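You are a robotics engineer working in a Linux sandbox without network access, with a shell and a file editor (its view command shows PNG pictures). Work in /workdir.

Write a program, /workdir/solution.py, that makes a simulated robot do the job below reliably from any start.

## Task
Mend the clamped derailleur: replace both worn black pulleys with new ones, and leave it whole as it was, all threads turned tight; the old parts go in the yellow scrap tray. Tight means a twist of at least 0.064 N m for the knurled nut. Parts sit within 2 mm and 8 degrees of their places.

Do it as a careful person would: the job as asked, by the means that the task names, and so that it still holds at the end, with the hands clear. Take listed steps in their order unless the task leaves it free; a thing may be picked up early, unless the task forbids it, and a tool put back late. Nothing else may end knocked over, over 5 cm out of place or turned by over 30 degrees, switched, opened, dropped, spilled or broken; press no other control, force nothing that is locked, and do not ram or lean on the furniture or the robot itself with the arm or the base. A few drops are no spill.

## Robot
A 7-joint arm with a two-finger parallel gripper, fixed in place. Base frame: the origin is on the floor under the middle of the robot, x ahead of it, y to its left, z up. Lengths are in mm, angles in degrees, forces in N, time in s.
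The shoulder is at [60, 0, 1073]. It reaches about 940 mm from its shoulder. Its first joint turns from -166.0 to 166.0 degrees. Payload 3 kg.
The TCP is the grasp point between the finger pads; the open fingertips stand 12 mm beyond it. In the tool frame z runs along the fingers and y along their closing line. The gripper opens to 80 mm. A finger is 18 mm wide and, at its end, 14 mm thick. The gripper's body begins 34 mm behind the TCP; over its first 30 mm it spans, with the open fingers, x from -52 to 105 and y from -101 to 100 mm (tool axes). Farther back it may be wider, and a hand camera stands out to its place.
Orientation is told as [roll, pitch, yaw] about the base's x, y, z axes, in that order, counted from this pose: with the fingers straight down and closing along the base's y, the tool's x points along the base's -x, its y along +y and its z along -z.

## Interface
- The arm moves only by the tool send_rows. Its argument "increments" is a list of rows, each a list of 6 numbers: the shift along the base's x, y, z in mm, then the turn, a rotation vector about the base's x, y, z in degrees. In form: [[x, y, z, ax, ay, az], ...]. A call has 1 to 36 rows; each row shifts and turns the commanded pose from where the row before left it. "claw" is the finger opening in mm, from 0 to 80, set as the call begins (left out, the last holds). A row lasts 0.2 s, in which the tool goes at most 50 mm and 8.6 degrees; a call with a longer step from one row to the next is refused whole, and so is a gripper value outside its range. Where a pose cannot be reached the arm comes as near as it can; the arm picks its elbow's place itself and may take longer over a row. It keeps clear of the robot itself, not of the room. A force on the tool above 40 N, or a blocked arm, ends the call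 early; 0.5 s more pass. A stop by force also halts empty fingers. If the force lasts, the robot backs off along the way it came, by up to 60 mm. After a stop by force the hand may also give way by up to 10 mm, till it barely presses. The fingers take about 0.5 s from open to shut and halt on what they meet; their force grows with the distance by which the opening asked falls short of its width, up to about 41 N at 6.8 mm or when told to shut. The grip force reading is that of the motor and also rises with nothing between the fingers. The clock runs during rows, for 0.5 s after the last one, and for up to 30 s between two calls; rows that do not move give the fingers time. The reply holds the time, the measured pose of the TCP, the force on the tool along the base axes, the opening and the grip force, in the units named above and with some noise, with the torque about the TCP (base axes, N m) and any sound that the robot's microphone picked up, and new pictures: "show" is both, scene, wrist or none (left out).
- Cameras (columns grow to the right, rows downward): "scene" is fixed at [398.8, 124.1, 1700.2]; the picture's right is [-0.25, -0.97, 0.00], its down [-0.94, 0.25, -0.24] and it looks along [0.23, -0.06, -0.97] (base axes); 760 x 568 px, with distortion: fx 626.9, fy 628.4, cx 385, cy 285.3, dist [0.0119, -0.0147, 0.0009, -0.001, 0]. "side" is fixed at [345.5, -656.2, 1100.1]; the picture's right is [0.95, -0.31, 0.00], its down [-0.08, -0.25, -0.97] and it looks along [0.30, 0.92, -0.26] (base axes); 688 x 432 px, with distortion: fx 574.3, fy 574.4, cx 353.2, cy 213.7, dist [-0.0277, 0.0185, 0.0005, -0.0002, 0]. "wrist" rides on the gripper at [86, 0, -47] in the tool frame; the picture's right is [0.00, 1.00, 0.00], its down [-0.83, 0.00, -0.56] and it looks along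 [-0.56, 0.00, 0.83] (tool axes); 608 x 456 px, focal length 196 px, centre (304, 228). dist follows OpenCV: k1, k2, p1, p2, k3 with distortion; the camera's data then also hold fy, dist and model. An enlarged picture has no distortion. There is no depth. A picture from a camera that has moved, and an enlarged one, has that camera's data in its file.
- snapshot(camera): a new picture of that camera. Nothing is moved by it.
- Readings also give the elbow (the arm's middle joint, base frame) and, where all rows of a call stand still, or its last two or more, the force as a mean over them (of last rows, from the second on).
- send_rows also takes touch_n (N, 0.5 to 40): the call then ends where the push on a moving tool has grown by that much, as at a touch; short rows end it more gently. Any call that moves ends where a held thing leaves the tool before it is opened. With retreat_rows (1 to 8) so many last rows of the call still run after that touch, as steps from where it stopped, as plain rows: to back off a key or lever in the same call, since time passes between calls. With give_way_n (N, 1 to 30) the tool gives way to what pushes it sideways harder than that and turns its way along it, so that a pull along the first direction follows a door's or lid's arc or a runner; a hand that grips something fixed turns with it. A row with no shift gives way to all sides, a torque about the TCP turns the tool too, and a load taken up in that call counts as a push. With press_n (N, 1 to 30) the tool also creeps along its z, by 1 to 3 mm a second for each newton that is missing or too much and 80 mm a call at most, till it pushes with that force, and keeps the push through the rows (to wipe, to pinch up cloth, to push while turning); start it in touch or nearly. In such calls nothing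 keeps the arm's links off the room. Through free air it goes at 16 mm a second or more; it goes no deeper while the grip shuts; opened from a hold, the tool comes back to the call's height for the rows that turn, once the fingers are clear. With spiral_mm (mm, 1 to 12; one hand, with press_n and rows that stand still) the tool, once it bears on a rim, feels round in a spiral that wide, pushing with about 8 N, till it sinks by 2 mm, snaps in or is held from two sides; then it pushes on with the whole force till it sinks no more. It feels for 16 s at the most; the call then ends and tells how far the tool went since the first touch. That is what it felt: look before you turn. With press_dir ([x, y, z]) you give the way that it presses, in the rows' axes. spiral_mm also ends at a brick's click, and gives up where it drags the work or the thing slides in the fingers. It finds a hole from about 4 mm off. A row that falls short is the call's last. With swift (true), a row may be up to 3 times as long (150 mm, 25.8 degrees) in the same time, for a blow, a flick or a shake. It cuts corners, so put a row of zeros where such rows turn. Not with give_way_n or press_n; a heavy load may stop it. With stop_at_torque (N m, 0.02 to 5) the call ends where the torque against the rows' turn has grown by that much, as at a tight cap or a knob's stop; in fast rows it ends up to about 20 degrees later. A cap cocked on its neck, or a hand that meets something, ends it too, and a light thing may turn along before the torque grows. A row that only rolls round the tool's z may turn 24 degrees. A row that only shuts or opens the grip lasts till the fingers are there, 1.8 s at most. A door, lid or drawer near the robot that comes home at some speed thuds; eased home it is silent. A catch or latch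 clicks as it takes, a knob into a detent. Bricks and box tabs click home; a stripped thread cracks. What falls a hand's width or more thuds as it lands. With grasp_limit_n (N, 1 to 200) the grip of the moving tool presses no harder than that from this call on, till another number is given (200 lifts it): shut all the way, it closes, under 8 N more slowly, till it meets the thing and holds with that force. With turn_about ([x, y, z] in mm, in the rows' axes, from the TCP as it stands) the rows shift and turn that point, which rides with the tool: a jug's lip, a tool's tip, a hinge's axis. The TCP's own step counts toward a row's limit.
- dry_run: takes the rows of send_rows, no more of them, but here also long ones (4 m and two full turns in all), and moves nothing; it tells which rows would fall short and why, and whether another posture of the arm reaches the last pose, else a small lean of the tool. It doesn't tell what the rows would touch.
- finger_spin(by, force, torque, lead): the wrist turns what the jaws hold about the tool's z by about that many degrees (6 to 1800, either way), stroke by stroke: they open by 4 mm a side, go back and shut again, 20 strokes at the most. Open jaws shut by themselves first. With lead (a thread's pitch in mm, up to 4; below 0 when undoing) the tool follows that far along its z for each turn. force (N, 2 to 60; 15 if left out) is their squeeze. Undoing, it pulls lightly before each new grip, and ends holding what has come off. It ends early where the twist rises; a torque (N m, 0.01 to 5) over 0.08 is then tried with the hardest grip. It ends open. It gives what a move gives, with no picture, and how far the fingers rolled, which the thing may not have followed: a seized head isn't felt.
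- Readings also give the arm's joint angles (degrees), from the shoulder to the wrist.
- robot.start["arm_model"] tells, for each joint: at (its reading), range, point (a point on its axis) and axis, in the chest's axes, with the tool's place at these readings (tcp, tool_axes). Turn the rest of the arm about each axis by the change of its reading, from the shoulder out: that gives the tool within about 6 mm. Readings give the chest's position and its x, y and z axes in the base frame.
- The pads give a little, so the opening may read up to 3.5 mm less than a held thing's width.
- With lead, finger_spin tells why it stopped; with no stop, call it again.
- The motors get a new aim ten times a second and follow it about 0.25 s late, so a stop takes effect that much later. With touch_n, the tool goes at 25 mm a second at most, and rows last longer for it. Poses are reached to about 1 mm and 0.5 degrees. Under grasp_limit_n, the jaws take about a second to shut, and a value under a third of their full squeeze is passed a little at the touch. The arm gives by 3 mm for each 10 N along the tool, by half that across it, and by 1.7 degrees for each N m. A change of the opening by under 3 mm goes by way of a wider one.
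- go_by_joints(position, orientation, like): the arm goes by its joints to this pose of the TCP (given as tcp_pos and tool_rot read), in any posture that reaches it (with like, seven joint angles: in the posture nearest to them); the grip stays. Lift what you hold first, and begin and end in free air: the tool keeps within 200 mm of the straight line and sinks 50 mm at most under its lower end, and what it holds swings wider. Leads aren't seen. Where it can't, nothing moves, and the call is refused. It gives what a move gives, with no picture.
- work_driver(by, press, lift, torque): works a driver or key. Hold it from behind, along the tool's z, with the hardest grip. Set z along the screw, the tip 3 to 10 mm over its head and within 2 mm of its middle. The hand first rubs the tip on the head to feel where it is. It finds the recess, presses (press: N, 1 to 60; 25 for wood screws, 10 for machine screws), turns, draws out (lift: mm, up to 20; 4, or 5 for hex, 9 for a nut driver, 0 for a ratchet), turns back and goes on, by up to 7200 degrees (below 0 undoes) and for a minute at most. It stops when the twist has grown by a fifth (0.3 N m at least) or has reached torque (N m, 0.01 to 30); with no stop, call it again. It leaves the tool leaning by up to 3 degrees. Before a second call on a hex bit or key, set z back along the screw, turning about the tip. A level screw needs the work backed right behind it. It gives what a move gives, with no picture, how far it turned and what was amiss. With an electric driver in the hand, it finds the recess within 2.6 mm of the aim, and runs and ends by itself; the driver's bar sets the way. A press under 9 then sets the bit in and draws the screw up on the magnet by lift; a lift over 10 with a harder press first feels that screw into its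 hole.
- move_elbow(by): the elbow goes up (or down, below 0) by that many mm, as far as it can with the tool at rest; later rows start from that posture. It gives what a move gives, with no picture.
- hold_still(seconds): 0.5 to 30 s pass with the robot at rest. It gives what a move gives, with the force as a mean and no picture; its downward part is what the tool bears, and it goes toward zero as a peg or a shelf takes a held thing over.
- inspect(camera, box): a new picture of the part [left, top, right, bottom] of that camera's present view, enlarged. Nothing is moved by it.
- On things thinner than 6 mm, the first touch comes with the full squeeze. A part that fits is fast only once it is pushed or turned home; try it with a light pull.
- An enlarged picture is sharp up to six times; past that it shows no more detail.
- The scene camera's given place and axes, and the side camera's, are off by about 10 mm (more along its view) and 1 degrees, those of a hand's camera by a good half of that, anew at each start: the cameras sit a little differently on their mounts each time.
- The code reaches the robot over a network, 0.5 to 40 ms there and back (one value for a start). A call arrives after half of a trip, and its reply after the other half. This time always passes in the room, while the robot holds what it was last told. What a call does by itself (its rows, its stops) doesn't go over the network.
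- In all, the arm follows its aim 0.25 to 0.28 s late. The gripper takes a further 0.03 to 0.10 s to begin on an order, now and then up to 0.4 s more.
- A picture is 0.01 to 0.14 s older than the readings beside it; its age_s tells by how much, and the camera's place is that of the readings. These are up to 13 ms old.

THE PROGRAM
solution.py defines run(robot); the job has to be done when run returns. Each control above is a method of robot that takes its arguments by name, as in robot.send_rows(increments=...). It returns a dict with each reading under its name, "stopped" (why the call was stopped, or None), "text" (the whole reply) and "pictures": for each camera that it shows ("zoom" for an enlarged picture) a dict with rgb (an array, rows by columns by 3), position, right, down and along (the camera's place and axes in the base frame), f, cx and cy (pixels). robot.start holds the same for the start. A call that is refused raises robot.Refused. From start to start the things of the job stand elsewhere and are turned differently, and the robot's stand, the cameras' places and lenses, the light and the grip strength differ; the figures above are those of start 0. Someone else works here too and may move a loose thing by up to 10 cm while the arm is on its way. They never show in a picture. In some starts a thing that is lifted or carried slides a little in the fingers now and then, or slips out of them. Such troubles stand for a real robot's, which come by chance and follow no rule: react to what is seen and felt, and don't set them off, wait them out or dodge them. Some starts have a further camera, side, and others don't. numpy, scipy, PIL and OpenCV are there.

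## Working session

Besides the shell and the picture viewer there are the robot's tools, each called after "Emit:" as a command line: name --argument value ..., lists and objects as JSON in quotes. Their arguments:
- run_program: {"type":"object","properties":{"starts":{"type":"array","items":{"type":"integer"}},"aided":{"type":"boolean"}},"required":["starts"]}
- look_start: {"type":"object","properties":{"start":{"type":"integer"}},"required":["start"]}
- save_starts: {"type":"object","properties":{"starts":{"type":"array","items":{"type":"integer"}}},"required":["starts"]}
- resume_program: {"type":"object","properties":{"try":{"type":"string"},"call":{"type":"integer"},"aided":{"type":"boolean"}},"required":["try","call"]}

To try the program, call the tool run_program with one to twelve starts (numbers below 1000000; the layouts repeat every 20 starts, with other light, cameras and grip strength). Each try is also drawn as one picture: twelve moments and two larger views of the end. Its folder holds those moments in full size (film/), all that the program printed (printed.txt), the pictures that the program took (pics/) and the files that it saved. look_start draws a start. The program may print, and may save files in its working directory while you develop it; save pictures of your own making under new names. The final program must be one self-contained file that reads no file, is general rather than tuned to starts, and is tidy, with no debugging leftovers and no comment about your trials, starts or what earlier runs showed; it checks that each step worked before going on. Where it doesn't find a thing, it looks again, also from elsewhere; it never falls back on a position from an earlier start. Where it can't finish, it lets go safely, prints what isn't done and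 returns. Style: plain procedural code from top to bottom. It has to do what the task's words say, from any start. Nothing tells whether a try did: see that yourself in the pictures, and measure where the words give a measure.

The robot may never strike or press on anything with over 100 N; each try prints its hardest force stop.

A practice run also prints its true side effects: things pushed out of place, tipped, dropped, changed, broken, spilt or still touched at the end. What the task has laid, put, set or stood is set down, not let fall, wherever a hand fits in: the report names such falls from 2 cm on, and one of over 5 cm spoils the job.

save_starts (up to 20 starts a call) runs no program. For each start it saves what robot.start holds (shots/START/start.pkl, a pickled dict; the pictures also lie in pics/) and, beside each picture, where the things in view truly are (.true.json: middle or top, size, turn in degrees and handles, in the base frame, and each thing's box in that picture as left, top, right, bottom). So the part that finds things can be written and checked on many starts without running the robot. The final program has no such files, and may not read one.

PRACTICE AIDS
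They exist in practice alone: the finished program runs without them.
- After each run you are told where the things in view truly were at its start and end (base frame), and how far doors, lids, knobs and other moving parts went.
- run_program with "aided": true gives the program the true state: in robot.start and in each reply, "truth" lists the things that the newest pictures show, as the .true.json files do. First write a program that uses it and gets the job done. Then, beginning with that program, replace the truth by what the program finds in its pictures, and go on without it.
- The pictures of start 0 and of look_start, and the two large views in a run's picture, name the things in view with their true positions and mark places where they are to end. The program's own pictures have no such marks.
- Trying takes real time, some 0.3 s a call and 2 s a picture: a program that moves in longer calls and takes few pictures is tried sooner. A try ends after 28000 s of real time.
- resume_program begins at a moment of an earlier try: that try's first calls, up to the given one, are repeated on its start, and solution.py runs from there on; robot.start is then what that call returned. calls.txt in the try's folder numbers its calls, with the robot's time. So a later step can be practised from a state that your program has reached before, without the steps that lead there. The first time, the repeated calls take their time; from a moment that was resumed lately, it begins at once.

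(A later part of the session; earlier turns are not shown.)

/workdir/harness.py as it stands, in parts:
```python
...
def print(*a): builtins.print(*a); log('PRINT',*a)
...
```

```bash
cd /workdir && sed -n 790,1235p solution.py
```

```text
            for play in (PLAY, 6):
                opening = part['widths'][ends] + play
                room = min(clearance(tops, pose[0] + offset, aim, opening), 25) - 2 * abs(shift) + 0.3 * play
                merit = room - cost - 5 * len(alike) - 20 * alike.count((shift, opening))
                choices.append((merit, aim, offset, opening, shift))
    _, aim, offset, opening, shift = max(choices, key=lambda choice: choice[0])
    tried.append((aim[0], shift, opening))
    return aim, offset, opening


def take_hold(key):
    """Note that the jaws, just shut, hold this part where it was seen."""
    part, pose = now['things'][key]
    position, axes = hand()
    now['grip'] = (pose[0] - position) @ axes * [1, 0, 1], axes.T @ pose[1]
    now['carried'] = key


def pick(key, tried, pitch=0, wish=None):
    """Find the part, look again from just over it, grip it and lift it. False if that did not work."""
    first = find(key)
    part, pose = now['things'][key]
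    normal = pose[1][:, 2] if slant(pose[1]) > 5 and part is not LYING_NUT else UP
    aim, offset, opening = choose_grip(key, normal, tried, 12 if part is LYING_NUT else pitch, wish)
    open_to(opening)
    travel(pose[0] + offset + normal * 38, aim)
    second = look(pose[0] + UP * 5, part['size'] + 12)
    pose = fit(part, [first, second], pose, 0.5, 3, 3)[0]
    if fit(part, [second], pose, 0.3, 0.3, 1)[1] < part['sure']:
        return False
    now['things'][key] = part, pose
    if part['period'] == 180:
        aim[0] += skew(heading(pose[1]), aim[0], 90)

    point = pose[0] + offset
    below = part['below'] if pose[0][2] > now['cage'][2] + 14 else 0
    if move(point + normal * 32, aim, step=5, touch_n=5):
        settle(point + normal * 32, 0.6)
        if move(point - normal * below, step=4.5, touch_n=5):
            settle(point - normal * below, 0.6)
        else:
            rise(0.4)
    if (tcp() - point) @ normal < min(2.5 + len(tried) / 2, 5):
        send([STILL], claw=0, grasp_limit_n=1 if part is UPTURNED_PLATE else 200)
        if jaws_fit(part, 2):
            take_hold(key)
            tried.clear()
            return move(tcp() + normal * 24, step=4, touch_n=12) or let_go(key)
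        if part is PLATE and now['reply']['grip_width'] < 4:    # the block is not on top
            now['things'][key] = UPTURNED_PLATE, pose
        open_to(opening)
    if part is UPTURNED_PLATE:
        now['things'][key] = PLATE, pose
    move(point + normal * 38)
    return False


def let_go(key):
    """Open the jaws just enough, and draw the hand straight up."""
    part = now['things'][key][0]
    now['things'][key] = part, held_pose()
    open_to(now['reply']['grip_width'] + 7)
    rise(30, step=15)
    return False


def held_pose():
    position, axes = hand()
    return position + axes @ now['grip'][0], axes @ now['grip'][1]


def measure_grip():
    """See how the part lies in the jaws now: it may have slid down, and a large part also sideways or round.

    False if it is not held about as it was taken.
    """
    part = now['things'][now['carried']][0]
    view = look(held_pose()[0] + UP * 4, part['size'] + 12)
    origin, axes = held_pose()
    fits = [fit(part, [view], (origin - UP * drop, axes), 0.25, 1.2, 2, upright=True) for drop in (0, 3.5)]
    pose, score = max(fits, key=lambda entry: entry[1])
    if score < 0.42 and part is not NUT:
        yaws = heading(axes) + np.array([-4, 0, 4]) if part is PLATE else None
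        rough = [entry for drop in (0, 4) for entry in scan(part, view, origin - UP * drop, 14, yaws, keep=2)]
        rough = [entry[1] for entry in sorted(rough, key=lambda entry: -entry[0])[:3]]
        pose, score = max([(pose, score + 0.04)] + [fit(part, [view], start, 1, 4, 6) for start in rough],
                          key=lambda entry: entry[1])
    if score < 0.25 or slant(pose[1]) > 15 or not jaws_fit(part, 2.5):
        return False
    position, axes = hand()
    now['grip'] = (pose[0] - position) @ axes, axes.T @ pose[1]
    return True


def carriage(yaw):
    """The angles that hold the part level at this yaw of the hand, and the way from its origin to the TCP then."""
    x, y, z = now['grip'][1][:, 2]
    aim = np.array([yaw, -np.degrees(np.arcsin(x)), np.degrees(np.arctan2(y, z))])
    if slant(now['grip'][1]) < 1.5:
        aim = level(yaw)
    return aim, -turn(*aim) @ now['grip'][0]


def set_down(key, place, yaw, slack):
    """Lower the held part till it or the fingers touch, and let go if that is within slack mm over place."""
    aim, offset = carriage(yaw)
    travel(place + offset + UP * 45, aim)
    if not measure_grip():
        slack = 18
    aim, offset = carriage(yaw)
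    point = place + offset + UP * max(0, FINGERTIP - offset[2])
    move(point + UP * 32, aim)
    settle(point + UP * 32, 0.7)
    if move(point + UP * 7, step=5, touch_n=4):
        move(point - UP * 5, step=1.2, touch_n=2.5)
    if tcp()[2] - point[2] > slack:
        rise(35, step=10)
        return False
    let_go(key)
    return True


def park(key):
    """Set the held part down on the bench; a place that turns out to be taken is not tried again."""
    part = now['things'][key][0]
    place, aim = free_spot(part, [level(now['heading'] + (0 if by_ends(part, heading(now['grip'][1])) else 90))])
    if not set_down(key, place, aim[0], 3):
        now['fixed'] = np.vstack([now['fixed'], place + UP * 25])
        return False
    find(key)
    return True


def tip(key):
    """Tip the held nut forward and let it down, so that it falls onto its next side; gives the hand's yaw."""
    place, aim = free_spot(NUT, [np.array([now['heading'] + yaw, 42, 0]) for yaw in (-90, -45, 0, 45, 90)])
    travel(place + UP * TRAVEL, level(aim[0]))
    move(place + UP * TRAVEL, aim, touch_n=10)
    if move(place + UP * 23, step=5, touch_n=4):
        move(place + UP * 5, step=1.2, touch_n=2.5)
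    let_go(key)
    now['things'][key] = NUT, (place, np.eye(3))
    move(place + UP * TRAVEL)
    move(place + UP * TRAVEL, level(aim[0]))
    return aim[0]


def turn_over(key):
    """Set the held nut down, tip it onto its side, and then on onto its other face."""
    if park(key) and pick(key, [], pitch=25):
        yaw = tip(key)
        if pick(key, [], wish=yaw) and now['things'][key][0] is LYING_NUT:
            tip(key)


def lay_over(key):
    """Lay the plate, lightly held by one end, on its other face.

    Its weight swings it down in the jaws while the hand leans back; leaning forward then takes it past the vertical.
    """
    place, aim = free_spot(PLATE, [np.array([now['heading'] + yaw, 42, 0]) for yaw in (0, -45, 45)])
    high, axes = on_cage(-100, 0, 170), turn(aim[0])
    travel(high, level(now['heading']))
    move(on_cage(60, 0, 245), [now['heading'], -50, 0])
    send([STILL] * 10)
    move(high, level(now['heading']))
    travel(place + axes @ [-55, 0, 170], level(aim[0]))
    for back, up in ((55, 170), (55, 100), (0, 16)):
        move(place + axes @ [-back, 0, up], aim, touch_n=8)
    let_go(key)
    now['things'][key] = PLATE, (place - axes[:, 0] * STUD, axes)
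    move(place + UP * TRAVEL)
    move(place + UP * TRAVEL, level(aim[0]))


def in_tray(key):
    tray = now['things']['tray'][1]
    along, across, up = (now['things'][key][1][0] - tray[0]) @ tray[1]
    return abs(across) < TRAY_INSIDE[0] - 18 and abs(along) < TRAY_INSIDE[1] - 18 and up < TRAY_HEIGHT - 8


def tray_spot(key):
    """The place in the tray and the hand's yaw that leave room for the hand and for the other pulley."""
    position, axes = now['things']['tray'][1]
    others = [pose[0] for name, (part, pose) in now['things'].items() if part is OLD and name != key and in_tray(name)]
    tops = obstacles()
    tops = tops[(np.abs(tops[:, :2] - position[:2]).max(1) < 200) & (tops[:, 2] > position[2] + 18)]
    choices = []
    for along in (-27, -24, -20, -12, 0, 12, 20, 24, 27):
        for across in (-9, 0, 9):
            place = position + axes @ [along, across, TRAY_FLOOR]
            spread = min([apart(place, other) for other in others] + [50]) if others else 2 * abs(along)
            for yaw in heading(axes) + np.arange(-360, 400, 7.5):
                if can_turn_to(yaw, place):
                    gap = clearance(tops, place + UP * FINGERTIP, level(yaw), OLD['widths'][0] + 7)
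                    merit = 3 * min(gap, 4) + 0.5 * min(gap, 12) + 0.5 * spread - 0.01 * abs(yaw - now['aim'][0])
                    choices.append((merit, place, yaw))
    return max(choices, key=lambda choice: choice[0])[1:]


def scrap(key):
    """Lay the held pulley in the tray, and see that it is there."""
    find('tray')
    if not set_down(key, *tray_spot(key), 12):
        return False
    find(key)
    return in_tray(key)


def slip_on(key, left, seat, yaw, slack):
    """Lower the held part onto its stud or studs; if it stays more than slack mm short, feel for the hole.

    Gives by how much it is short of its seat in the end.
    """
    place, above = on_cage(0, left, seat), on_cage(0, left, STUD_TOP + 7)
    aim, offset = carriage(yaw)
    travel(above + offset + UP * 8, aim)
    if not measure_grip():
        return np.inf
    aim, offset = carriage(yaw - (skew(heading(now['grip'][1]), 0) if now['things'][key][0] is PLATE else 0))
    move(above + offset, aim)
    settle(above + offset, 0.4)
    move(place + offset - UP * 4, step=2, touch_n=4)
    if held_pose()[0][2] - place[2] > slack:
        send([STILL] * 2, press_n=6, spiral_mm=4, press_dir=[0, 0, -1])
    return held_pose()[0][2] - place[2]


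def sits(key, left, seat):
    """Whether the part is seen in its place on the derailleur."""
    now['things'][key] = now['things'][key][0], (on_cage(0, left, seat), now['things'][key][1][1])
    first = find(key)
    part, pose = now['things'][key]
    if apart(pose[0], on_cage(0, left, 0)) > 8:
        return False
    move(on_cage(45, left, TRAVEL + 20), level(now['heading']))
    pose = fit(part, [first, look(pose[0] + UP * 5, part['size'] + 12)], pose, 0.5, 3, 3)[0]
    now['things'][key] = part, pose
    return np.linalg.norm(pose[0] - on_cage(0, left, seat)) < 2 and slant(pose[1]) < 5


def mount(key, left, seat):
    """Fit the held pulley or plate; one that is held by its ends or will not go on is set down, to be gripped anew."""
    part = now['things'][key][0]
    slack = 2.5 + part['below']
    yaw = min((yaw for yaw in now['heading'] + np.array([90, -90]) if can_turn_to(yaw, on_cage(0, left, 0))),
              key=lambda yaw: abs(yaw - now['aim'][0]))
    for _ in range(0 if by_ends(part, heading(now['grip'][1])) else 3):
        if slip_on(key, left, seat, yaw, slack) <= slack:
            let_go(key)
            return sits(key, left, seat)
        rise(15, step=3)
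    park(key)
    return False


# ---------------------------------------------------------------- threads

def strokes(left, start, by, height, feed, **options):
    """Quarter turns of a nut from the yaw start: yields the number of each when it is done, the jaws still shut.

    The open jaws swing only between the diagonals, where they are clear of the block on the plate.
    height(n) is the TCP's height over the bench for stroke n, and feed(n) how far it moves up during it.
    """
    shift = np.zeros(3)
    for number in range(45):
        now['aim'] = level(now['heading'] + start)
        if number:
            send([STILL, np.append(shift, [0, 0, 0])] + rolls(now['aim'][0] - angles()[0]), claw=21)
        settle(on_cage(0, left, height(number)), 2)
        shift = (on_cage(0, left, height(number)) - tcp()) * 0.6
        shift[2] += height(number + 1) - height(number) - feed(number)
        send([STILL] + rolls(by, feed(number)) + [STILL] * 2 * (feed(number) > 1), claw=0, **options)
        now['aim'] = level(angles()[0])
        yield number


def unscrew(key, left):
    """Turn a nut off its stud, trying it with a light pull once it is nearly off; ends holding it."""
    rise_per_stroke = PITCH / 4
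    last = int((STUD_TOP - NUT_SEAT - 3) / rise_per_stroke)
    point = on_cage(0, left, NUT_SEAT + NUT['grip'])
    open_to(21)
    travel(point + UP * 25, level(now['heading'] + 45))
    settle(point + UP * 25, 0.6)
    move(point, step=5, touch_n=5)
    settle(point)

    def height(number):
        return NUT_SEAT + NUT['grip'] + rise_per_stroke * max(0, min(number, last) - 3)

    for number in strokes(left, 45, 90, height, lambda number: 3.2 if number >= last - 3 else rise_per_stroke):
        lifted = tcp()[2] - on_cage(0, left, height(number))[2]
        if number == 0 and not jaws_fit(NUT, 2):
            break
        if number >= last - 3 and lifted > 2 and now['reply']['mean force'][2] > -1.5:
            now['things'][key] = NUT, (on_cage(0, left, STUD_TOP - 3 + lifted), np.eye(3))
            return take_hold(key)
    raise Failed('a nut does not come off')


def start_thread(key, left):
    """Set the held nut on its stud and give it a quarter turn. True once it holds against a light pull.

    A nut that sinks past the start of the thread does not take this way up, and is turned over.
    """
    for slack in (1.0, -np.inf, -np.inf):
        short = slip_on(key, left, STUD_TOP - 3, now['heading'] + 135, slack)
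        if short < -2.8:
            rise(15, step=2)
            turn_over(key)
            return False
        if short < 8:
            send([[0, 0, -0.11, 0, 0, -90 / 11]] * 11, turn_about=(held_pose()[0] - tcp()).tolist())
            now['aim'] = angles()
            if not rise(6, step=1, touch_n=3):
                return True
    park(key)
    return False


def screw_on(key, left):
    """Start the held nut, run it down, and tighten it till three strokes in a row end at a firm twist."""
    if not start_thread(key, left):
        return False

    def height(number):
        return max(NUT_SEAT + 0.3, STUD_TOP - 3.5 - number * PITCH / 4) + NUT['grip']

    open_to(21)
    move(on_cage(0, left, height(0)), level(now['heading'] + 135))
    firm = 0
    for _ in strokes(left, 135, -90, height, lambda number: -0.45, stop_at_torque=FIRM):
        firm = firm + 1 if 'torque' in (now['reply']['stopped'] or '') else 0
        if firm == 3 or not jaws_fit(NUT, 3):
            break
    else:
        now['things'][key] = NUT, (on_cage(0, left, NUT_SEAT), np.eye(3))
        take_hold(key)
        if rise(15, step=2, touch_n=10):
            turn_over(key)
            return False
    if firm == 3:
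        send([[0, 0, 0, 0, 0, -3]] * 6)     # ends gently, so that the wrist does not swing back
    open_to(21)
    rise(25, step=15)
    if sits(key, left, NUT_SEAT):
        if firm < 3:
            raise Failed('a nut is down, but does not get tight')
        return True
    if apart(now['things'][key][1][0], on_cage(0, left, 0)) < 3:
        unscrew(key, left)
    return False


# ---------------------------------------------------------------- the job

def bring(key, put, *where):
    """Pick a part up and put it in its place; again, if it is dropped or is not seen there afterwards."""
    tried = []
    for _ in range(30):
        try:
            if now['carried'] or pick(key, tried):
                if now['things'][key][0] is LYING_NUT:
                    tip(key)
                elif now['things'][key][0] is UPTURNED_PLATE:
                    lay_over(key)
                elif put(key, *where):
                    return
        except Dropped:
            print('The', now['things'][key][0]['name'], 'slipped out of the fingers; looking for it.')
            now['things'][key] = now['things'][key][0], (over_bench(tcp(), 0), np.eye(3))
            open_to(now['things'][key][0]['widths'][0] + PLAY)
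    raise Failed('the ' + now['things'][key][0]['name'] + ' could not be put in its place')


def take_stock():
    """Find the derailleur, the tray and the new pulleys."""
    picture, (position, axes) = now['reply']['pictures']['wrist'], hand()
    now['camera'] = dict(picture, position=(picture['position'] - position) @ axes,
                         **{name: picture[name] @ axes for name in ('right', 'down', 'along')})
    find_derailleur()
    calibrate()
    across = turn(now['heading'] + 90)
    now['things']['plate'] = PLATE, (on_cage(0, 0, PLATE_SEAT), across)
    for side, left in SIDES:
        now['things'][side + ' nut'] = NUT, (on_cage(0, left, NUT_SEAT), across)
        now['things'][side + ' old'] = OLD, (on_cage(0, left, PULLEY_SEAT), across)
    survey()
    find('tray')


def withdraw():
    """Set down what the hand still holds, and take the hand clear."""
    try:
        if now['carried']:
            park(now['carried'])
    except (Failed, Dropped):
        pass
    if not now['carried']:
        open_to(now['reply']['grip_width'] + 7)
    rise(max(0.0, now.get('cage', tcp())[2] + 200 - tcp()[2]), touch_n=15)


def run(robot):
    now.clear()
    now.update(robot=robot, reply=robot.start, mount=np.zeros(6), things={}, carried=None)
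    now['aim'] = angles()
    steps = ['find the parts', 'take the nuts off', 'take the plate off', 'scrap the worn pulleys',
             'fit the new pulleys', 'put the plate back', 'screw the nuts on and tighten them', 'check the tray']
    try:
        take_stock()
        steps.pop(0)

        for side, left in SIDES:
            unscrew(side + ' nut', left)
            bring(side + ' nut', park)
        steps.pop(0)

        bring('plate', park)
        steps.pop(0)

        for side, _ in SIDES:
            bring(side + ' old', scrap)
        steps.pop(0)

        for side, left in SIDES:
            bring(side + ' new', mount, left, PULLEY_SEAT)
        steps.pop(0)

        bring('plate', mount, 0, PLATE_SEAT)
        steps.pop(0)

        for side, left in SIDES:
            bring(side + ' nut', screw_on, left)
        steps.pop(0)

        find('tray')
        for side, _ in SIDES:
            find(side + ' old')
            if not in_tray(side + ' old'):
                bring(side + ' old', scrap)
        print('Done: new pulleys fitted, both nuts tight, worn pulleys in the tray.')
    except (Failed, robot.Refused) as error:
        print('Stopped: %s. Not done: %s.' % (error, '; '.join(steps)))
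    withdraw()
```

```bash
cd /workdir && awk 'length>120' solution.py | wc -l; python3 - <<'E'
import ast,re
src=open('solution.py').read()
t=ast.parse(src)
names=[n.name for n in t.body if isinstance(n,(ast.FunctionDef,ast.ClassDef))]+[x.id for n in t.body if isinstance(n,ast.Assign) for x in n.targets if isinstance(x,ast.Name)]
for n in names:
    if len(re.findall(r'\b'+n+r'\b',src))<2: print('unused',n)
for f in t.body:
    if isinstance(f,ast.FunctionDef):
        st={x.id for x in ast.walk(f) if isinstance(x,ast.Name) and isinstance(x.ctx,ast.Store)}|{a.arg for a in f.args.args}
        ld={x.id for x in ast.walk(f) if isinstance(x,ast.Name) and isinstance(x.ctx,ast.Load)}
        u=st-ld-{'_'}
        if u: print(f.name,u)
E
grep -n "open(\|truth\|pickle\|imwrite\|\.save" solution.py; cp solution.py bak/final_2300.py
```

```text
0
take_hold {'part'}
```

Emit:
run_program --starts '[64,65,66,67,68,69,70,71,72,73,74,75]'

```text
start 64: the program ran to its end; ended at 829 s after 581 calls; force stops 1, the hardest at 40 N; side effects: none; picture: runs/042_start64/film.png
truly, at the start (base frame, mm): cage plate middle [504.0, -370.0, 795.0], turned -135.0 degrees; new red pulley middle [386.0, -401.0, 762.0], turned -138.0 degrees; new red pulley middle [329.0, -452.0, 762.0], turned -138.0 degrees; knurled nut middle [530.0, -344.0, 798.0], turned -135.0 degrees; knurled nut middle [479.0, -395.0, 798.0], turned -135.0 degrees; worn black pulley middle [530.0, -344.0, 787.0], turned -135.0 degrees; worn black pulley middle [479.0, -395.0, 787.0], turned -135.0 degrees; yellow scrap tray top [642.0, -288.0, 744.0], turned -135.0 degrees; shiny fourteen-tooth sprocket middle [260.0, -529.0, 777.0], turned -135.0 degrees; shiny eighteen-tooth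 sprocket middle [294.0, -563.0, 785.0], turned -135.0 degrees; peg board middle [391.0, -463.0, 751.0], turned -138.0 degrees; shiny twenty-five-tooth sprocket middle [329.0, -597.0, 799.0], turned -135.0 degrees; slotted block middle [327.0, -596.0, 751.0], turned -135.0 degrees; shiny twenty-two-tooth sprocket middle [362.0, -631.0, 793.0], turned -135.0 degrees; sprocket spacer middle [173.0, -614.0, 767.0], turned -135.0 degrees; shiny thirty-two-tooth sprocket middle [397.0, -666.0, 813.0], turned -135.0 degrees
truly, at the end (base frame, mm): cage plate middle [504.0, -370.0, 795.0], turned -135.0 degrees; new red pulley middle [529.0, -345.0, 787.0], turned -110.0 degrees; new red pulley middle [478.0, -396.0, 787.0], turned 167.0 degrees; knurled nut middle [530.0, -344.0, 798.0], turned -41.0 degrees; knurled nut middle [479.0, -395.0, 798.0], turned -37.0 degrees; worn black pulley middle [655.0, -314.0, 748.0], turned -135.0 degrees; worn black pulley middle [627.0, -287.0, 749.0], turned -134.0 degrees; yellow scrap tray top [646.0, -292.0, 744.0], turned -135.0 degrees; yellow scrap tray middle [646.0, -292.0, 753.0], turned -135.0 degrees; peg board middle [391.0, -463.0, 751.0], turned -138.0 degrees; leaflet middle [707.0, -582.0, 873.0], turned -136.0 degrees; shiny twenty-five-tooth sprocket middle [329.0, -597.0, 799.0], turned -135.0 degrees; shiny eighteen-tooth sprocket middle [294.0, -563.0, 785.0], turned -135.0 degrees; shiny twenty-two-tooth sprocket middle [362.0, -631.0, 793.0], turned -135.0 degrees; shiny fourteen-tooth sprocket middle [260.0, -529.0, 777.0], turned -135.0 degrees; shiny thirty-two-tooth sprocket middle [397.0, -666.0, 813.0], turned -135.0 degrees
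Done: new pulleys fitted, both nuts tight, worn pulleys in the tray.

start 65: the program ran to its end; ended at 821 s after 579 calls; force stops 0; side effects: none; picture: runs/042_start65/film.png
truly, at the start (base frame, mm): cage plate middle [668.0, 195.0, 795.0], turned -90.0 degrees; new red pulley middle [623.0, 83.0, 762.0], turned -92.0 degrees; new red pulley middle [621.0, 7.0, 762.0], turned -92.0 degrees; knurled nut middle [668.0, 231.0, 798.0], turned -90.0 degrees; knurled nut middle [668.0, 159.0, 798.0], turned -90.0 degrees; worn black pulley middle [668.0, 231.0, 787.0], turned -90.0 degrees; worn black pulley middle [668.0, 159.0, 787.0], turned -90.0 degrees; yellow scrap tray top [677.0, 323.0, 747.0], turned 171.0 degrees; shiny fourteen-tooth sprocket middle [608.0, -90.0, 777.0], turned -90.0 degrees; peg board middle [672.0, 43.0, 751.0], turned -92.0 degrees; shiny eighteen-tooth sprocket middle [656.0, -90.0, 785.0], turned -90.0 degrees; shiny twenty-five-tooth sprocket middle [705.0, -90.0, 799.0], turned -90.0 degrees; slotted block middle [703.0, -90.0, 751.0], turned -90.0 degrees; shiny twenty-two-tooth sprocket middle [752.0, -90.0, 793.0], turned -90.0 degrees; sprocket spacer middle [607.0, -212.0, 767.0], turned -90.0 degrees; yellow scrap tray middle [677.0, 324.0, 756.0], turned 171.0 degrees
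truly, at the end (base frame, mm): cage plate middle [668.0, 195.0, 795.0], turned -90.0 degrees; new red pulley middle [668.0, 231.0, 787.0], turned -98.0 degrees; new red pulley middle [668.0, 159.0, 787.0], turned -115.0 degrees; knurled nut middle [668.0, 231.0, 798.0], turned 4.0 degrees; knurled nut middle [668.0, 159.0, 798.0], turned 11.0 degrees; worn black pulley middle [672.0, 291.0, 753.0], turned 130.0 degrees; worn black pulley middle [677.0, 334.0, 752.0], turned -50.0 degrees; yellow scrap tray top [675.0, 319.0, 747.0], turned 171.0 degrees; yellow scrap tray middle [675.0, 319.0, 756.0], turned 171.0 degrees; peg board middle [672.0, 43.0, 751.0], turned -92.0 degrees; leaflet middle [970.0, 176.0, 873.0], turned -94.0 degrees; shiny twenty-five-tooth sprocket middle [705.0, -90.0, 799.0], turned -90.0 degrees; shiny eighteen-tooth sprocket middle [656.0, -90.0, 785.0], turned -90.0 degrees; shiny twenty-two-tooth sprocket middle [752.0, -90.0, 793.0], turned -90.0 degrees; shiny fourteen-tooth sprocket middle [608.0, -90.0, 777.0], turned -90.0 degrees; shiny thirty-two-tooth sprocket middle [801.0, -90.0, 813.0], turned -90.0 degrees
Done: new pulleys fitted, both nuts tight, worn pulleys in the tray.

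start 66: the program ran to its end; ended at 861 s after 600 calls; force stops 0; side effects: none; picture: runs/042_start66/film.png
truly, at the start (base frame, mm): cage plate middle [668.0, 195.0, 795.0], turned -90.0 degrees; new red pulley middle [591.0, 103.0, 762.0], turned -100.0 degrees; new red pulley middle [577.0, 28.0, 762.0], turned -100.0 degrees; knurled nut middle [668.0, 231.0, 798.0], turned -90.0 degrees; knurled nut middle [668.0, 159.0, 798.0], turned -90.0 degrees; worn black pulley middle [668.0, 231.0, 787.0], turned -90.0 degrees; worn black pulley middle [668.0, 159.0, 787.0], turned -90.0 degrees; yellow scrap tray top [708.0, 350.0, 744.0], turned -90.0 degrees
truly, at the end (base frame, mm): cage plate middle [668.0, 195.0, 795.0], turned -90.0 degrees; new red pulley middle [668.0, 231.0, 787.0], turned -60.0 degrees; new red pulley middle [668.0, 159.0, 787.0], turned -164.0 degrees; knurled nut middle [668.0, 231.0, 798.0], turned 7.0 degrees; knurled nut middle [668.0, 159.0, 798.0], turned 5.0 degrees; worn black pulley middle [730.0, 340.0, 748.0], turned -90.0 degrees; worn black pulley middle [693.0, 341.0, 749.0], turned -97.0 degrees; yellow scrap tray top [711.0, 350.0, 744.0], turned -90.0 degrees; yellow scrap tray middle [711.0, 350.0, 753.0], turned -90.0 degrees; peg board middle [634.0, 57.0, 751.0], turned -100.0 degrees; leaflet middle [956.0, 126.0, 873.0], turned -82.0 degrees; shiny twenty-five-tooth sprocket middle [705.0, -90.0, 799.0], turned -90.0 degrees; shiny eighteen-tooth sprocket middle [656.0, -90.0, 785.0], turned -90.0 degrees; shiny twenty-two-tooth sprocket middle [752.0, -90.0, 793.0], turned -90.0 degrees; shiny fourteen-tooth sprocket middle [608.0, -90.0, 777.0], turned -90.0 degrees; shiny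 thirty-two-tooth sprocket middle [801.0, -90.0, 813.0], turned -90.0 degrees
The cage plate slipped out of the fingers; looking for it.
Done: new pulleys fitted, both nuts tight, worn pulleys in the tray.

start 67: the program ran to its end; ended at 842 s after 582 calls; force stops 1, the hardest at 40 N; side effects: none; picture: runs/042_start67/film.png
truly, at the start (base frame, mm): cage plate middle [618.0, 195.0, 795.0], turned -90.0 degrees; new red pulley middle [570.0, 84.0, 762.0], turned -94.0 degrees; new red pulley middle [564.0, 8.0, 762.0], turned -94.0 degrees; knurled nut middle [618.0, 231.0, 798.0], turned -90.0 degrees; knurled nut middle [618.0, 159.0, 798.0], turned -90.0 degrees; worn black pulley middle [618.0, 231.0, 787.0], turned -90.0 degrees; worn black pulley middle [618.0, 159.0, 787.0], turned -90.0 degrees; yellow scrap tray top [530.0, 242.0, 744.0], turned 8.0 degrees; shiny fourteen-tooth sprocket middle [558.0, -90.0, 777.0], turned -90.0 degrees; shiny eighteen-tooth sprocket middle [606.0, -90.0, 785.0], turned -90.0 degrees; shiny twenty-five-tooth sprocket middle [655.0, -90.0, 799.0], turned -90.0 degrees; sprocket spacer middle [557.0, -212.0, 767.0], turned -90.0 degrees; peg board middle [617.0, 42.0, 751.0], turned -94.0 degrees; slotted block middle [653.0, -90.0, 751.0], turned -90.0 degrees; shiny twenty-two-tooth sprocket middle [702.0, -90.0, 793.0], turned -90.0 degrees; sprocket spacer middle [621.0, -212.0, 767.0], turned -90.0 degrees
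truly, at the end (base frame, mm): cage plate middle [618.0, 195.0, 795.0], turned -90.0 degrees; new red pulley middle [618.0, 231.0, 787.0], turned -101.0 degrees; new red pulley middle [618.0, 159.0, 787.0], turned -131.0 degrees; knurled nut middle [618.0, 231.0, 798.0], turned -104.0 degrees; knurled nut middle [618.0, 159.0, 798.0], turned -10.0 degrees; worn black pulley middle [530.0, 271.0, 748.0], turned 142.0 degrees; worn black pulley middle [533.0, 221.0, 748.0], turned -38.0 degrees; yellow scrap tray top [530.0, 244.0, 744.0], turned 6.0 degrees; yellow scrap tray middle [530.0, 244.0, 753.0], turned 6.0 degrees; peg board middle [617.0, 42.0, 751.0], turned -94.0 degrees; shiny fourteen-tooth sprocket middle [558.0, -90.0, 777.0], turned -90.0 degrees; shiny eighteen-tooth sprocket middle [606.0, -90.0, 785.0], turned -90.0 degrees; shiny twenty-five-tooth sprocket middle [655.0, -90.0, 799.0], turned -90.0 degrees; slotted block middle [653.0, -90.0, 751.0], turned -90.0 degrees; shiny twenty-two-tooth sprocket middle [702.0, -90.0, 793.0], turned -90.0 degrees; leaflet middle [917.0, 188.0, 873.0], turned -86.0 degrees
Done: new pulleys fitted, both nuts tight, worn pulleys in the tray.

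start 68: the program ran to its end; ended at 807 s after 567 calls; force stops 0; side effects: none; picture: runs/042_start68/film.png
truly, at the start (base frame, mm): cage plate middle [718.0, 195.0, 795.0], turned -90.0 degrees; new red pulley middle [620.0, 106.0, 762.0], turned -98.0 degrees; new red pulley middle [609.0, 31.0, 762.0], turned -98.0 degrees; knurled nut middle [718.0, 231.0, 798.0], turned -90.0 degrees; knurled nut middle [718.0, 159.0, 798.0], turned -90.0 degrees; worn black pulley middle [718.0, 231.0, 787.0], turned -90.0 degrees; worn black pulley middle [718.0, 159.0, 787.0], turned -90.0 degrees; yellow scrap tray top [755.0, 323.0, 747.0], turned 31.0 degrees
truly, at the end (base frame, mm): cage plate middle [718.0, 195.0, 795.0], turned -91.0 degrees; new red pulley middle [718.0, 231.0, 787.0], turned -49.0 degrees; new red pulley middle [718.0, 159.0, 787.0], turned -98.0 degrees; knurled nut middle [718.0, 231.0, 798.0], turned 11.0 degrees; knurled nut middle [718.0, 159.0, 798.0], turned 6.0 degrees; worn black pulley middle [741.0, 346.0, 750.0], turned -94.0 degrees; worn black pulley middle [779.0, 308.0, 752.0], turned -147.0 degrees; yellow scrap tray top [757.0, 323.0, 747.0], turned 34.0 degrees; yellow scrap tray middle [757.0, 323.0, 756.0], turned 34.0 degrees; leaflet middle [1031.0, 195.0, 873.0], turned -90.0 degrees; peg board middle [664.0, 62.0, 751.0], turned -98.0 degrees; shiny twenty-five-tooth sprocket middle [755.0, -90.0, 799.0], turned -90.0 degrees; shiny thirty-two-tooth sprocket middle [851.0, -90.0, 813.0], turned -90.0 degrees; shiny twenty-two-tooth sprocket middle [802.0, -90.0, 793.0], turned -90.0 degrees; shiny eighteen-tooth sprocket middle [706.0, -90.0, 785.0], turned -90.0 degrees; slotted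 block middle [753.0, -90.0, 751.0], turned -90.0 degrees
Done: new pulleys fitted, both nuts tight, worn pulleys in the tray.

start 69: the program ran to its end; ended at 830 s after 561 calls; force stops 0; side effects: none; picture: runs/042_start69/film.png
truly, at the start (base frame, mm): cage plate middle [370.0, 646.0, 795.0], turned -45.0 degrees; new red pulley middle [345.0, 467.0, 762.0], turned -48.0 degrees; new red pulley middle [395.0, 410.0, 762.0], turned -48.0 degrees; knurled nut middle [344.0, 671.0, 798.0], turned -45.0 degrees; knurled nut middle [395.0, 620.0, 798.0], turned -45.0 degrees; worn black pulley middle [344.0, 671.0, 787.0], turned -45.0 degrees; worn black pulley middle [395.0, 620.0, 787.0], turned -45.0 degrees; yellow scrap tray top [272.0, 699.0, 747.0], turned 152.0 degrees; peg board middle [407.0, 472.0, 751.0], turned -48.0 degrees; shiny fourteen-tooth sprocket middle [529.0, 402.0, 777.0], turned -45.0 degrees; shiny eighteen-tooth sprocket middle [563.0, 436.0, 785.0], turned -45.0 degrees; shiny twenty-five-tooth sprocket middle [597.0, 470.0, 799.0], turned -45.0 degrees; yellow scrap tray middle [272.0, 700.0, 756.0], turned 152.0 degrees; slotted block middle [596.0, 469.0, 751.0], turned -45.0 degrees; shiny twenty-two-tooth sprocket middle [631.0, 504.0, 793.0], turned -45.0 degrees; sprocket spacer middle [614.0, 315.0, 767.0], turned -45.0 degrees
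truly, at the end (base frame, mm): cage plate middle [370.0, 646.0, 795.0], turned -45.0 degrees; new red pulley middle [395.0, 620.0, 787.0], turned -136.0 degrees; new red pulley middle [345.0, 671.0, 787.0], turned -54.0 degrees; knurled nut middle [344.0, 671.0, 798.0], turned -35.0 degrees; knurled nut middle [395.0, 620.0, 798.0], turned 147.0 degrees; worn black pulley middle [248.0, 675.0, 750.0], turned -163.0 degrees; worn black pulley middle [288.0, 710.0, 752.0], turned -41.0 degrees; yellow scrap tray top [272.0, 696.0, 747.0], turned 153.0 degrees; yellow scrap tray middle [271.0, 696.0, 756.0], turned 153.0 degrees; peg board middle [407.0, 472.0, 751.0], turned -48.0 degrees; leaflet middle [613.0, 837.0, 873.0], turned -43.0 degrees; shiny twenty-five-tooth sprocket middle [597.0, 470.0, 799.0], turned -45.0 degrees; shiny eighteen-tooth sprocket middle [563.0, 436.0, 785.0], turned -45.0 degrees; shiny fourteen-tooth sprocket middle [529.0, 402.0, 777.0], turned -45.0 degrees; shiny twenty-two-tooth sprocket middle [631.0, 504.0, 793.0], turned -45.0 degrees; shiny thirty-two-tooth sprocket middle [666.0, 538.0, 813.0], turned -45.0 degrees
Done: new pulleys fitted, both nuts tight, worn pulleys in the tray.

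start 70: the program ran to its end; ended at 827 s after 573 calls; force stops 0; side effects: none; picture: runs/042_start70/film.png
truly, at the start (base frame, mm): cage plate middle [618.0, 245.0, 795.0], turned -90.0 degrees; new red pulley middle [549.0, 133.0, 762.0], turned -88.0 degrees; new red pulley middle [551.0, 57.0, 762.0], turned -88.0 degrees; knurled nut middle [618.0, 281.0, 798.0], turned -90.0 degrees; knurled nut middle [618.0, 209.0, 798.0], turned -90.0 degrees; worn black pulley middle [618.0, 281.0, 787.0], turned -90.0 degrees; worn black pulley middle [618.0, 209.0, 787.0], turned -90.0 degrees; yellow scrap tray top [658.0, 400.0, 744.0], turned -90.0 degrees; sprocket spacer middle [557.0, -162.0, 767.0], turned -90.0 degrees; shiny fourteen-tooth sprocket middle [558.0, -40.0, 777.0], turned -90.0 degrees; shiny eighteen-tooth sprocket middle [606.0, -40.0, 785.0], turned -90.0 degrees; lockring middle [553.0, -250.0, 747.0], turned -90.0 degrees; sprocket spacer middle [621.0, -162.0, 767.0], turned -90.0 degrees; shiny twenty-five-tooth sprocket middle [655.0, -40.0, 799.0], turned -90.0 degrees; axle end cap middle [553.0, -330.0, 750.0], turned -90.0 degrees; peg board middle [653.0, -162.0, 754.0], turned -90.0 degrees
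truly, at the end (base frame, mm): cage plate middle [618.0, 245.0, 795.0], turned -90.0 degrees; new red pulley middle [618.0, 281.0, 787.0], turned -65.0 degrees; new red pulley middle [618.0, 209.0, 787.0], turned -131.0 degrees; knurled nut middle [618.0, 281.0, 798.0], turned 81.0 degrees; knurled nut middle [618.0, 209.0, 798.0], turned 34.0 degrees; worn black pulley middle [681.0, 394.0, 748.0], turned -120.0 degrees; worn black pulley middle [646.0, 397.0, 751.0], turned -90.0 degrees; yellow scrap tray top [667.0, 397.0, 744.0], turned -90.0 degrees; yellow scrap tray middle [667.0, 397.0, 753.0], turned -90.0 degrees; peg board middle [600.0, 97.0, 751.0], turned -88.0 degrees; leaflet middle [908.0, 205.0, 873.0], turned -96.0 degrees; shiny twenty-five-tooth sprocket middle [655.0, -40.0, 799.0], turned -90.0 degrees; shiny eighteen-tooth sprocket middle [606.0, -40.0, 785.0], turned -90.0 degrees; shiny twenty-two-tooth sprocket middle [702.0, -40.0, 793.0], turned -90.0 degrees; shiny fourteen-tooth sprocket middle [558.0, -40.0, 777.0], turned -90.0 degrees; shiny thirty-two-tooth sprocket middle [751.0, -40.0, 813.0], turned -90.0 degrees
Done: new pulleys fitted, both nuts tight, worn pulleys in the tray.

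start 71: the program ran to its end; ended at 908 s after 639 calls; force stops 1, the hardest at 40 N; side effects: none; picture: runs/042_start71/film.png
truly, at the start (base frame, mm): cage plate middle [668.0, 245.0, 795.0], turned -90.0 degrees; new red pulley middle [622.0, 133.0, 762.0], turned -90.0 degrees; new red pulley middle [622.0, 57.0, 762.0], turned -90.0 degrees; knurled nut middle [668.0, 281.0, 798.0], turned -90.0 degrees; knurled nut middle [668.0, 209.0, 798.0], turned -90.0 degrees; worn black pulley middle [668.0, 281.0, 787.0], turned -90.0 degrees; worn black pulley middle [668.0, 209.0, 787.0], turned -90.0 degrees; yellow scrap tray top [708.0, 400.0, 744.0], turned -90.0 degrees; shiny fourteen-tooth sprocket middle [608.0, -40.0, 777.0], turned -90.0 degrees; shiny eighteen-tooth sprocket middle [656.0, -40.0, 785.0], turned -90.0 degrees; sprocket spacer middle [607.0, -162.0, 767.0], turned -90.0 degrees; shiny twenty-five-tooth sprocket middle [705.0, -40.0, 799.0], turned -90.0 degrees; sprocket spacer middle [671.0, -162.0, 767.0], turned -90.0 degrees; lockring middle [603.0, -250.0, 747.0], turned -90.0 degrees; shiny twenty-two-tooth sprocket middle [752.0, -40.0, 793.0], turned -90.0 degrees; slotted block middle [703.0, -40.0, 751.0], turned -90.0 degrees
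truly, at the end (base frame, mm): cage plate middle [668.0, 245.0, 795.0], turned -90.0 degrees; new red pulley middle [668.0, 281.0, 787.0], turned -49.0 degrees; new red pulley middle [668.0, 209.0, 787.0], turned -115.0 degrees; knurled nut middle [668.0, 281.0, 798.0], turned 7.0 degrees; knurled nut middle [668.0, 209.0, 798.0], turned 114.0 degrees; worn black pulley middle [731.0, 392.0, 748.0], turned -129.0 degrees; worn black pulley middle [693.0, 399.0, 749.0], turned -90.0 degrees; yellow scrap tray top [711.0, 398.0, 744.0], turned -91.0 degrees; yellow scrap tray middle [711.0, 398.0, 753.0], turned -91.0 degrees; peg board middle [672.0, 94.0, 751.0], turned -90.0 degrees; leaflet middle [948.0, 157.0, 873.0], turned -91.0 degrees; shiny twenty-five-tooth sprocket middle [705.0, -40.0, 799.0], turned -90.0 degrees; shiny eighteen-tooth sprocket middle [656.0, -40.0, 785.0], turned -90.0 degrees; shiny twenty-two-tooth sprocket middle [752.0, -40.0, 793.0], turned -90.0 degrees; shiny fourteen-tooth sprocket middle [608.0, -40.0, 777.0], turned -90.0 degrees; shiny thirty-two-tooth sprocket middle [801.0, -40.0, 813.0], turned -90.0 degrees
The knurled nut slipped out of the fingers; looking for it.
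The knurled nut slipped out of the fingers; looking for it.
Done: new pulleys fitted, both nuts tight, worn pulleys in the tray.

start 72: the program ran to its end; ended at 833 s after 584 calls; force stops 0; side effects: none; picture: runs/042_start72/film.png
truly, at the start (base frame, mm): cage plate middle [618.0, 395.0, 795.0], turned -90.0 degrees; new red pulley middle [579.0, 283.0, 762.0], turned -84.0 degrees; new red pulley middle [588.0, 208.0, 762.0], turned -84.0 degrees; knurled nut middle [618.0, 431.0, 798.0], turned -90.0 degrees; knurled nut middle [618.0, 359.0, 798.0], turned -90.0 degrees; worn black pulley middle [618.0, 431.0, 787.0], turned -90.0 degrees; worn black pulley middle [618.0, 359.0, 787.0], turned -90.0 degrees; yellow scrap tray top [571.0, 498.0, 747.0], turned 98.0 degrees; sprocket spacer middle [557.0, -12.0, 767.0], turned -90.0 degrees; lockring middle [553.0, -100.0, 747.0], turned -90.0 degrees; axle end cap middle [553.0, -180.0, 750.0], turned -90.0 degrees; shiny fourteen-tooth sprocket middle [558.0, 110.0, 777.0], turned -90.0 degrees; sprocket spacer middle [621.0, -12.0, 767.0], turned -90.0 degrees; shiny eighteen-tooth sprocket middle [606.0, 110.0, 785.0], turned -90.0 degrees; shiny twenty-five-tooth sprocket middle [655.0, 110.0, 799.0], turned -90.0 degrees; peg board middle [653.0, -12.0, 754.0], turned -90.0 degrees
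truly, at the end (base frame, mm): cage plate middle [618.0, 395.0, 795.0], turned -90.0 degrees; new red pulley middle [618.0, 431.0, 787.0], turned -49.0 degrees; new red pulley middle [618.0, 359.0, 787.0], turned 81.0 degrees; knurled nut middle [618.0, 431.0, 798.0], turned -83.0 degrees; knurled nut middle [618.0, 359.0, 798.0], turned -4.0 degrees; worn black pulley middle [604.0, 501.0, 751.0], turned -36.0 degrees; worn black pulley middle [547.0, 503.0, 750.0], turned -82.0 degrees; yellow scrap tray top [571.0, 496.0, 747.0], turned 98.0 degrees; yellow scrap tray middle [571.0, 497.0, 756.0], turned 98.0 degrees; peg board middle [633.0, 251.0, 751.0], turned -84.0 degrees; leaflet middle [916.0, 380.0, 873.0], turned -94.0 degrees; shiny fourteen-tooth sprocket middle [558.0, 110.0, 777.0], turned -90.0 degrees; shiny eighteen-tooth sprocket middle [606.0, 110.0, 785.0], turned -90.0 degrees; shiny twenty-five-tooth sprocket middle [655.0, 110.0, 799.0], turned -90.0 degrees; shiny twenty-two-tooth sprocket middle [702.0, 110.0, 793.0], turned -90.0 degrees; slotted block middle [653.0, 110.0, 751.0], turned -90.0 degrees
Done: new pulleys fitted, both nuts tight, worn pulleys in the tray.

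start 73: the program ran to its end; ended at 866 s after 593 calls; force stops 0; side effects: none; picture: runs/042_start73/film.png
truly, at the start (base frame, mm): cage plate middle [618.0, 295.0, 795.0], turned -90.0 degrees; new red pulley middle [620.0, 190.0, 762.0], turned -89.0 degrees; new red pulley middle [621.0, 114.0, 762.0], turned -89.0 degrees; knurled nut middle [618.0, 331.0, 798.0], turned -90.0 degrees; knurled nut middle [618.0, 259.0, 798.0], turned -90.0 degrees; worn black pulley middle [618.0, 331.0, 787.0], turned -90.0 degrees; worn black pulley middle [618.0, 259.0, 787.0], turned -90.0 degrees; yellow scrap tray top [658.0, 450.0, 744.0], turned -90.0 degrees
truly, at the end (base frame, mm): cage plate middle [618.0, 295.0, 795.0], turned -90.0 degrees; new red pulley middle [618.0, 331.0, 787.0], turned -49.0 degrees; new red pulley middle [618.0, 259.0, 787.0], turned 80.0 degrees; knurled nut middle [618.0, 331.0, 798.0], turned 5.0 degrees; knurled nut middle [618.0, 259.0, 798.0], turned 106.0 degrees; worn black pulley middle [630.0, 441.0, 748.0], turned -120.0 degrees; worn black pulley middle [669.0, 443.0, 749.0], turned -91.0 degrees; yellow scrap tray top [652.0, 451.0, 744.0], turned -91.0 degrees; yellow scrap tray middle [652.0, 451.0, 753.0], turned -91.0 degrees; leaflet middle [907.0, 294.0, 873.0], turned -93.0 degrees; peg board middle [672.0, 153.0, 751.0], turned -89.0 degrees; shiny twenty-five-tooth sprocket middle [655.0, 10.0, 799.0], turned -90.0 degrees; shiny eighteen-tooth sprocket middle [606.0, 10.0, 785.0], turned -90.0 degrees; shiny twenty-two-tooth sprocket middle [702.0, 10.0, 793.0], turned -90.0 degrees; shiny thirty-two-tooth sprocket middle [751.0, 10.0, 813.0], turned -90.0 degrees; shiny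 fourteen-tooth sprocket middle [558.0, 10.0, 777.0], turned -90.0 degrees
Done: new pulleys fitted, both nuts tight, worn pulleys in the tray.

start 74: the program ran to its end; ended at 795 s after 563 calls; force stops 0; side effects: none; picture: runs/042_start74/film.png
truly, at the start (base frame, mm): cage plate middle [618.0, 195.0, 795.0], turned -90.0 degrees; new red pulley middle [547.0, 96.0, 762.0], turned -100.0 degrees; new red pulley middle [534.0, 22.0, 762.0], turned -100.0 degrees; knurled nut middle [618.0, 231.0, 798.0], turned -90.0 degrees; knurled nut middle [618.0, 159.0, 798.0], turned -90.0 degrees; worn black pulley middle [618.0, 231.0, 787.0], turned -90.0 degrees; worn black pulley middle [618.0, 159.0, 787.0], turned -90.0 degrees; yellow scrap tray top [658.0, 350.0, 744.0], turned -90.0 degrees; shiny fourteen-tooth sprocket middle [558.0, -90.0, 777.0], turned -90.0 degrees; shiny eighteen-tooth sprocket middle [606.0, -90.0, 785.0], turned -90.0 degrees; shiny twenty-five-tooth sprocket middle [655.0, -90.0, 799.0], turned -90.0 degrees; peg board middle [590.0, 50.0, 751.0], turned -100.0 degrees; sprocket spacer middle [557.0, -212.0, 767.0], turned -90.0 degrees; shiny twenty-two-tooth sprocket middle [702.0, -90.0, 793.0], turned -90.0 degrees; slotted block middle [653.0, -90.0, 751.0], turned -90.0 degrees; sprocket spacer middle [621.0, -212.0, 767.0], turned -90.0 degrees
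truly, at the end (base frame, mm): cage plate middle [618.0, 196.0, 795.0], turned -90.0 degrees; new red pulley middle [618.0, 231.0, 787.0], turned -65.0 degrees; new red pulley middle [618.0, 159.0, 787.0], turned -147.0 degrees; knurled nut middle [618.0, 231.0, 798.0], turned 4.0 degrees; knurled nut middle [618.0, 159.0, 798.0], turned 6.0 degrees; worn black pulley middle [683.0, 341.0, 748.0], turned -130.0 degrees; worn black pulley middle [642.0, 348.0, 749.0], turned -92.0 degrees; yellow scrap tray top [660.0, 348.0, 744.0], turned -92.0 degrees; yellow scrap tray middle [660.0, 348.0, 753.0], turned -92.0 degrees; peg board middle [590.0, 50.0, 751.0], turned -100.0 degrees; leaflet middle [888.0, 125.0, 873.0], turned -91.0 degrees; shiny twenty-five-tooth sprocket middle [655.0, -90.0, 799.0], turned -90.0 degrees; shiny eighteen-tooth sprocket middle [606.0, -90.0, 785.0], turned -90.0 degrees; shiny twenty-two-tooth sprocket middle [702.0, -90.0, 793.0], turned -90.0 degrees; shiny fourteen-tooth sprocket middle [558.0, -90.0, 777.0], turned -90.0 degrees; shiny thirty-two-tooth sprocket middle [751.0, -90.0, 813.0], turned -90.0 degrees
Done: new pulleys fitted, both nuts tight, worn pulleys in the tray.

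start 75: the program ran to its end; ended at 808 s after 569 calls; force stops 0; side effects: none; picture: runs/042_start75/film.png
truly, at the start (base frame, mm): cage plate middle [539.0, -335.0, 795.0], turned -135.0 degrees; new red pulley middle [349.0, -290.0, 762.0], turned -100.0 degrees; new red pulley middle [335.0, -365.0, 762.0], turned -100.0 degrees; knurled nut middle [565.0, -309.0, 798.0], turned -135.0 degrees; knurled nut middle [514.0, -360.0, 798.0], turned -135.0 degrees; worn black pulley middle [565.0, -309.0, 787.0], turned -135.0 degrees; worn black pulley middle [514.0, -360.0, 787.0], turned -135.0 degrees; yellow scrap tray top [677.0, -253.0, 744.0], turned -135.0 degrees; peg board middle [391.0, -336.0, 751.0], turned -100.0 degrees
truly, at the end (base frame, mm): cage plate middle [540.0, -334.0, 795.0], turned -135.0 degrees; new red pulley middle [514.0, -360.0, 787.0], turned -12.0 degrees; new red pulley middle [565.0, -309.0, 787.0], turned -176.0 degrees; knurled nut middle [565.0, -309.0, 798.0], turned -33.0 degrees; knurled nut middle [514.0, -360.0, 798.0], turned -79.0 degrees; worn black pulley middle [692.0, -280.0, 748.0], turned -135.0 degrees; worn black pulley middle [660.0, -249.0, 749.0], turned -134.0 degrees; yellow scrap tray top [679.0, -255.0, 744.0], turned -135.0 degrees; yellow scrap tray middle [679.0, -255.0, 753.0], turned -135.0 degrees; peg board middle [391.0, -336.0, 751.0], turned -100.0 degrees; leaflet middle [705.0, -559.0, 873.0], turned -130.0 degrees; shiny twenty-five-tooth sprocket middle [364.0, -562.0, 799.0], turned -135.0 degrees; shiny eighteen-tooth sprocket middle [329.0, -528.0, 785.0], turned -135.0 degrees; shiny twenty-two-tooth sprocket middle [398.0, -596.0, 793.0],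 turned -135.0 degrees; shiny fourteen-tooth sprocket middle [295.0, -493.0, 777.0], turned -135.0 degrees; shiny thirty-two-tooth sprocket middle [432.0, -630.0, 813.0], turned -135.0 degrees
Done: new pulleys fitted, both nuts tight, worn pulleys in the tray.
```

```bash
cd /workdir && for s in 64 67 71; do echo == $s; ls runs/042_start$s; grep -n -i "force" runs/042_start$s/calls.txt | head; done; head -20 runs/042_start64/calls.txt
```

```text
== 64
calls.txt
film
film.png
pics
printed.txt
solution.py
== 67
calls.txt
film
film.png
pics
printed.txt
solution.py
== 71
calls.txt
film
film.png
pics
printed.txt
solution.py
1 0.1 s snapshot
2 3.6 s send_rows
3 4.3 s send_rows
4 4.3 s inspect
5 5.3 s send_rows
6 6.1 s send_rows
7 6.1 s inspect
8 7.8 s send_rows
9 8.5 s send_rows
10 8.5 s inspect
11 11.4 s send_rows
12 12.1 s send_rows
13 12.1 s inspect
14 14.0 s send_rows
15 14.7 s send_rows
16 14.7 s inspect
17 18.9 s send_rows
18 19.7 s send_rows
19 19.7 s inspect
20 22.4 s send_rows
```

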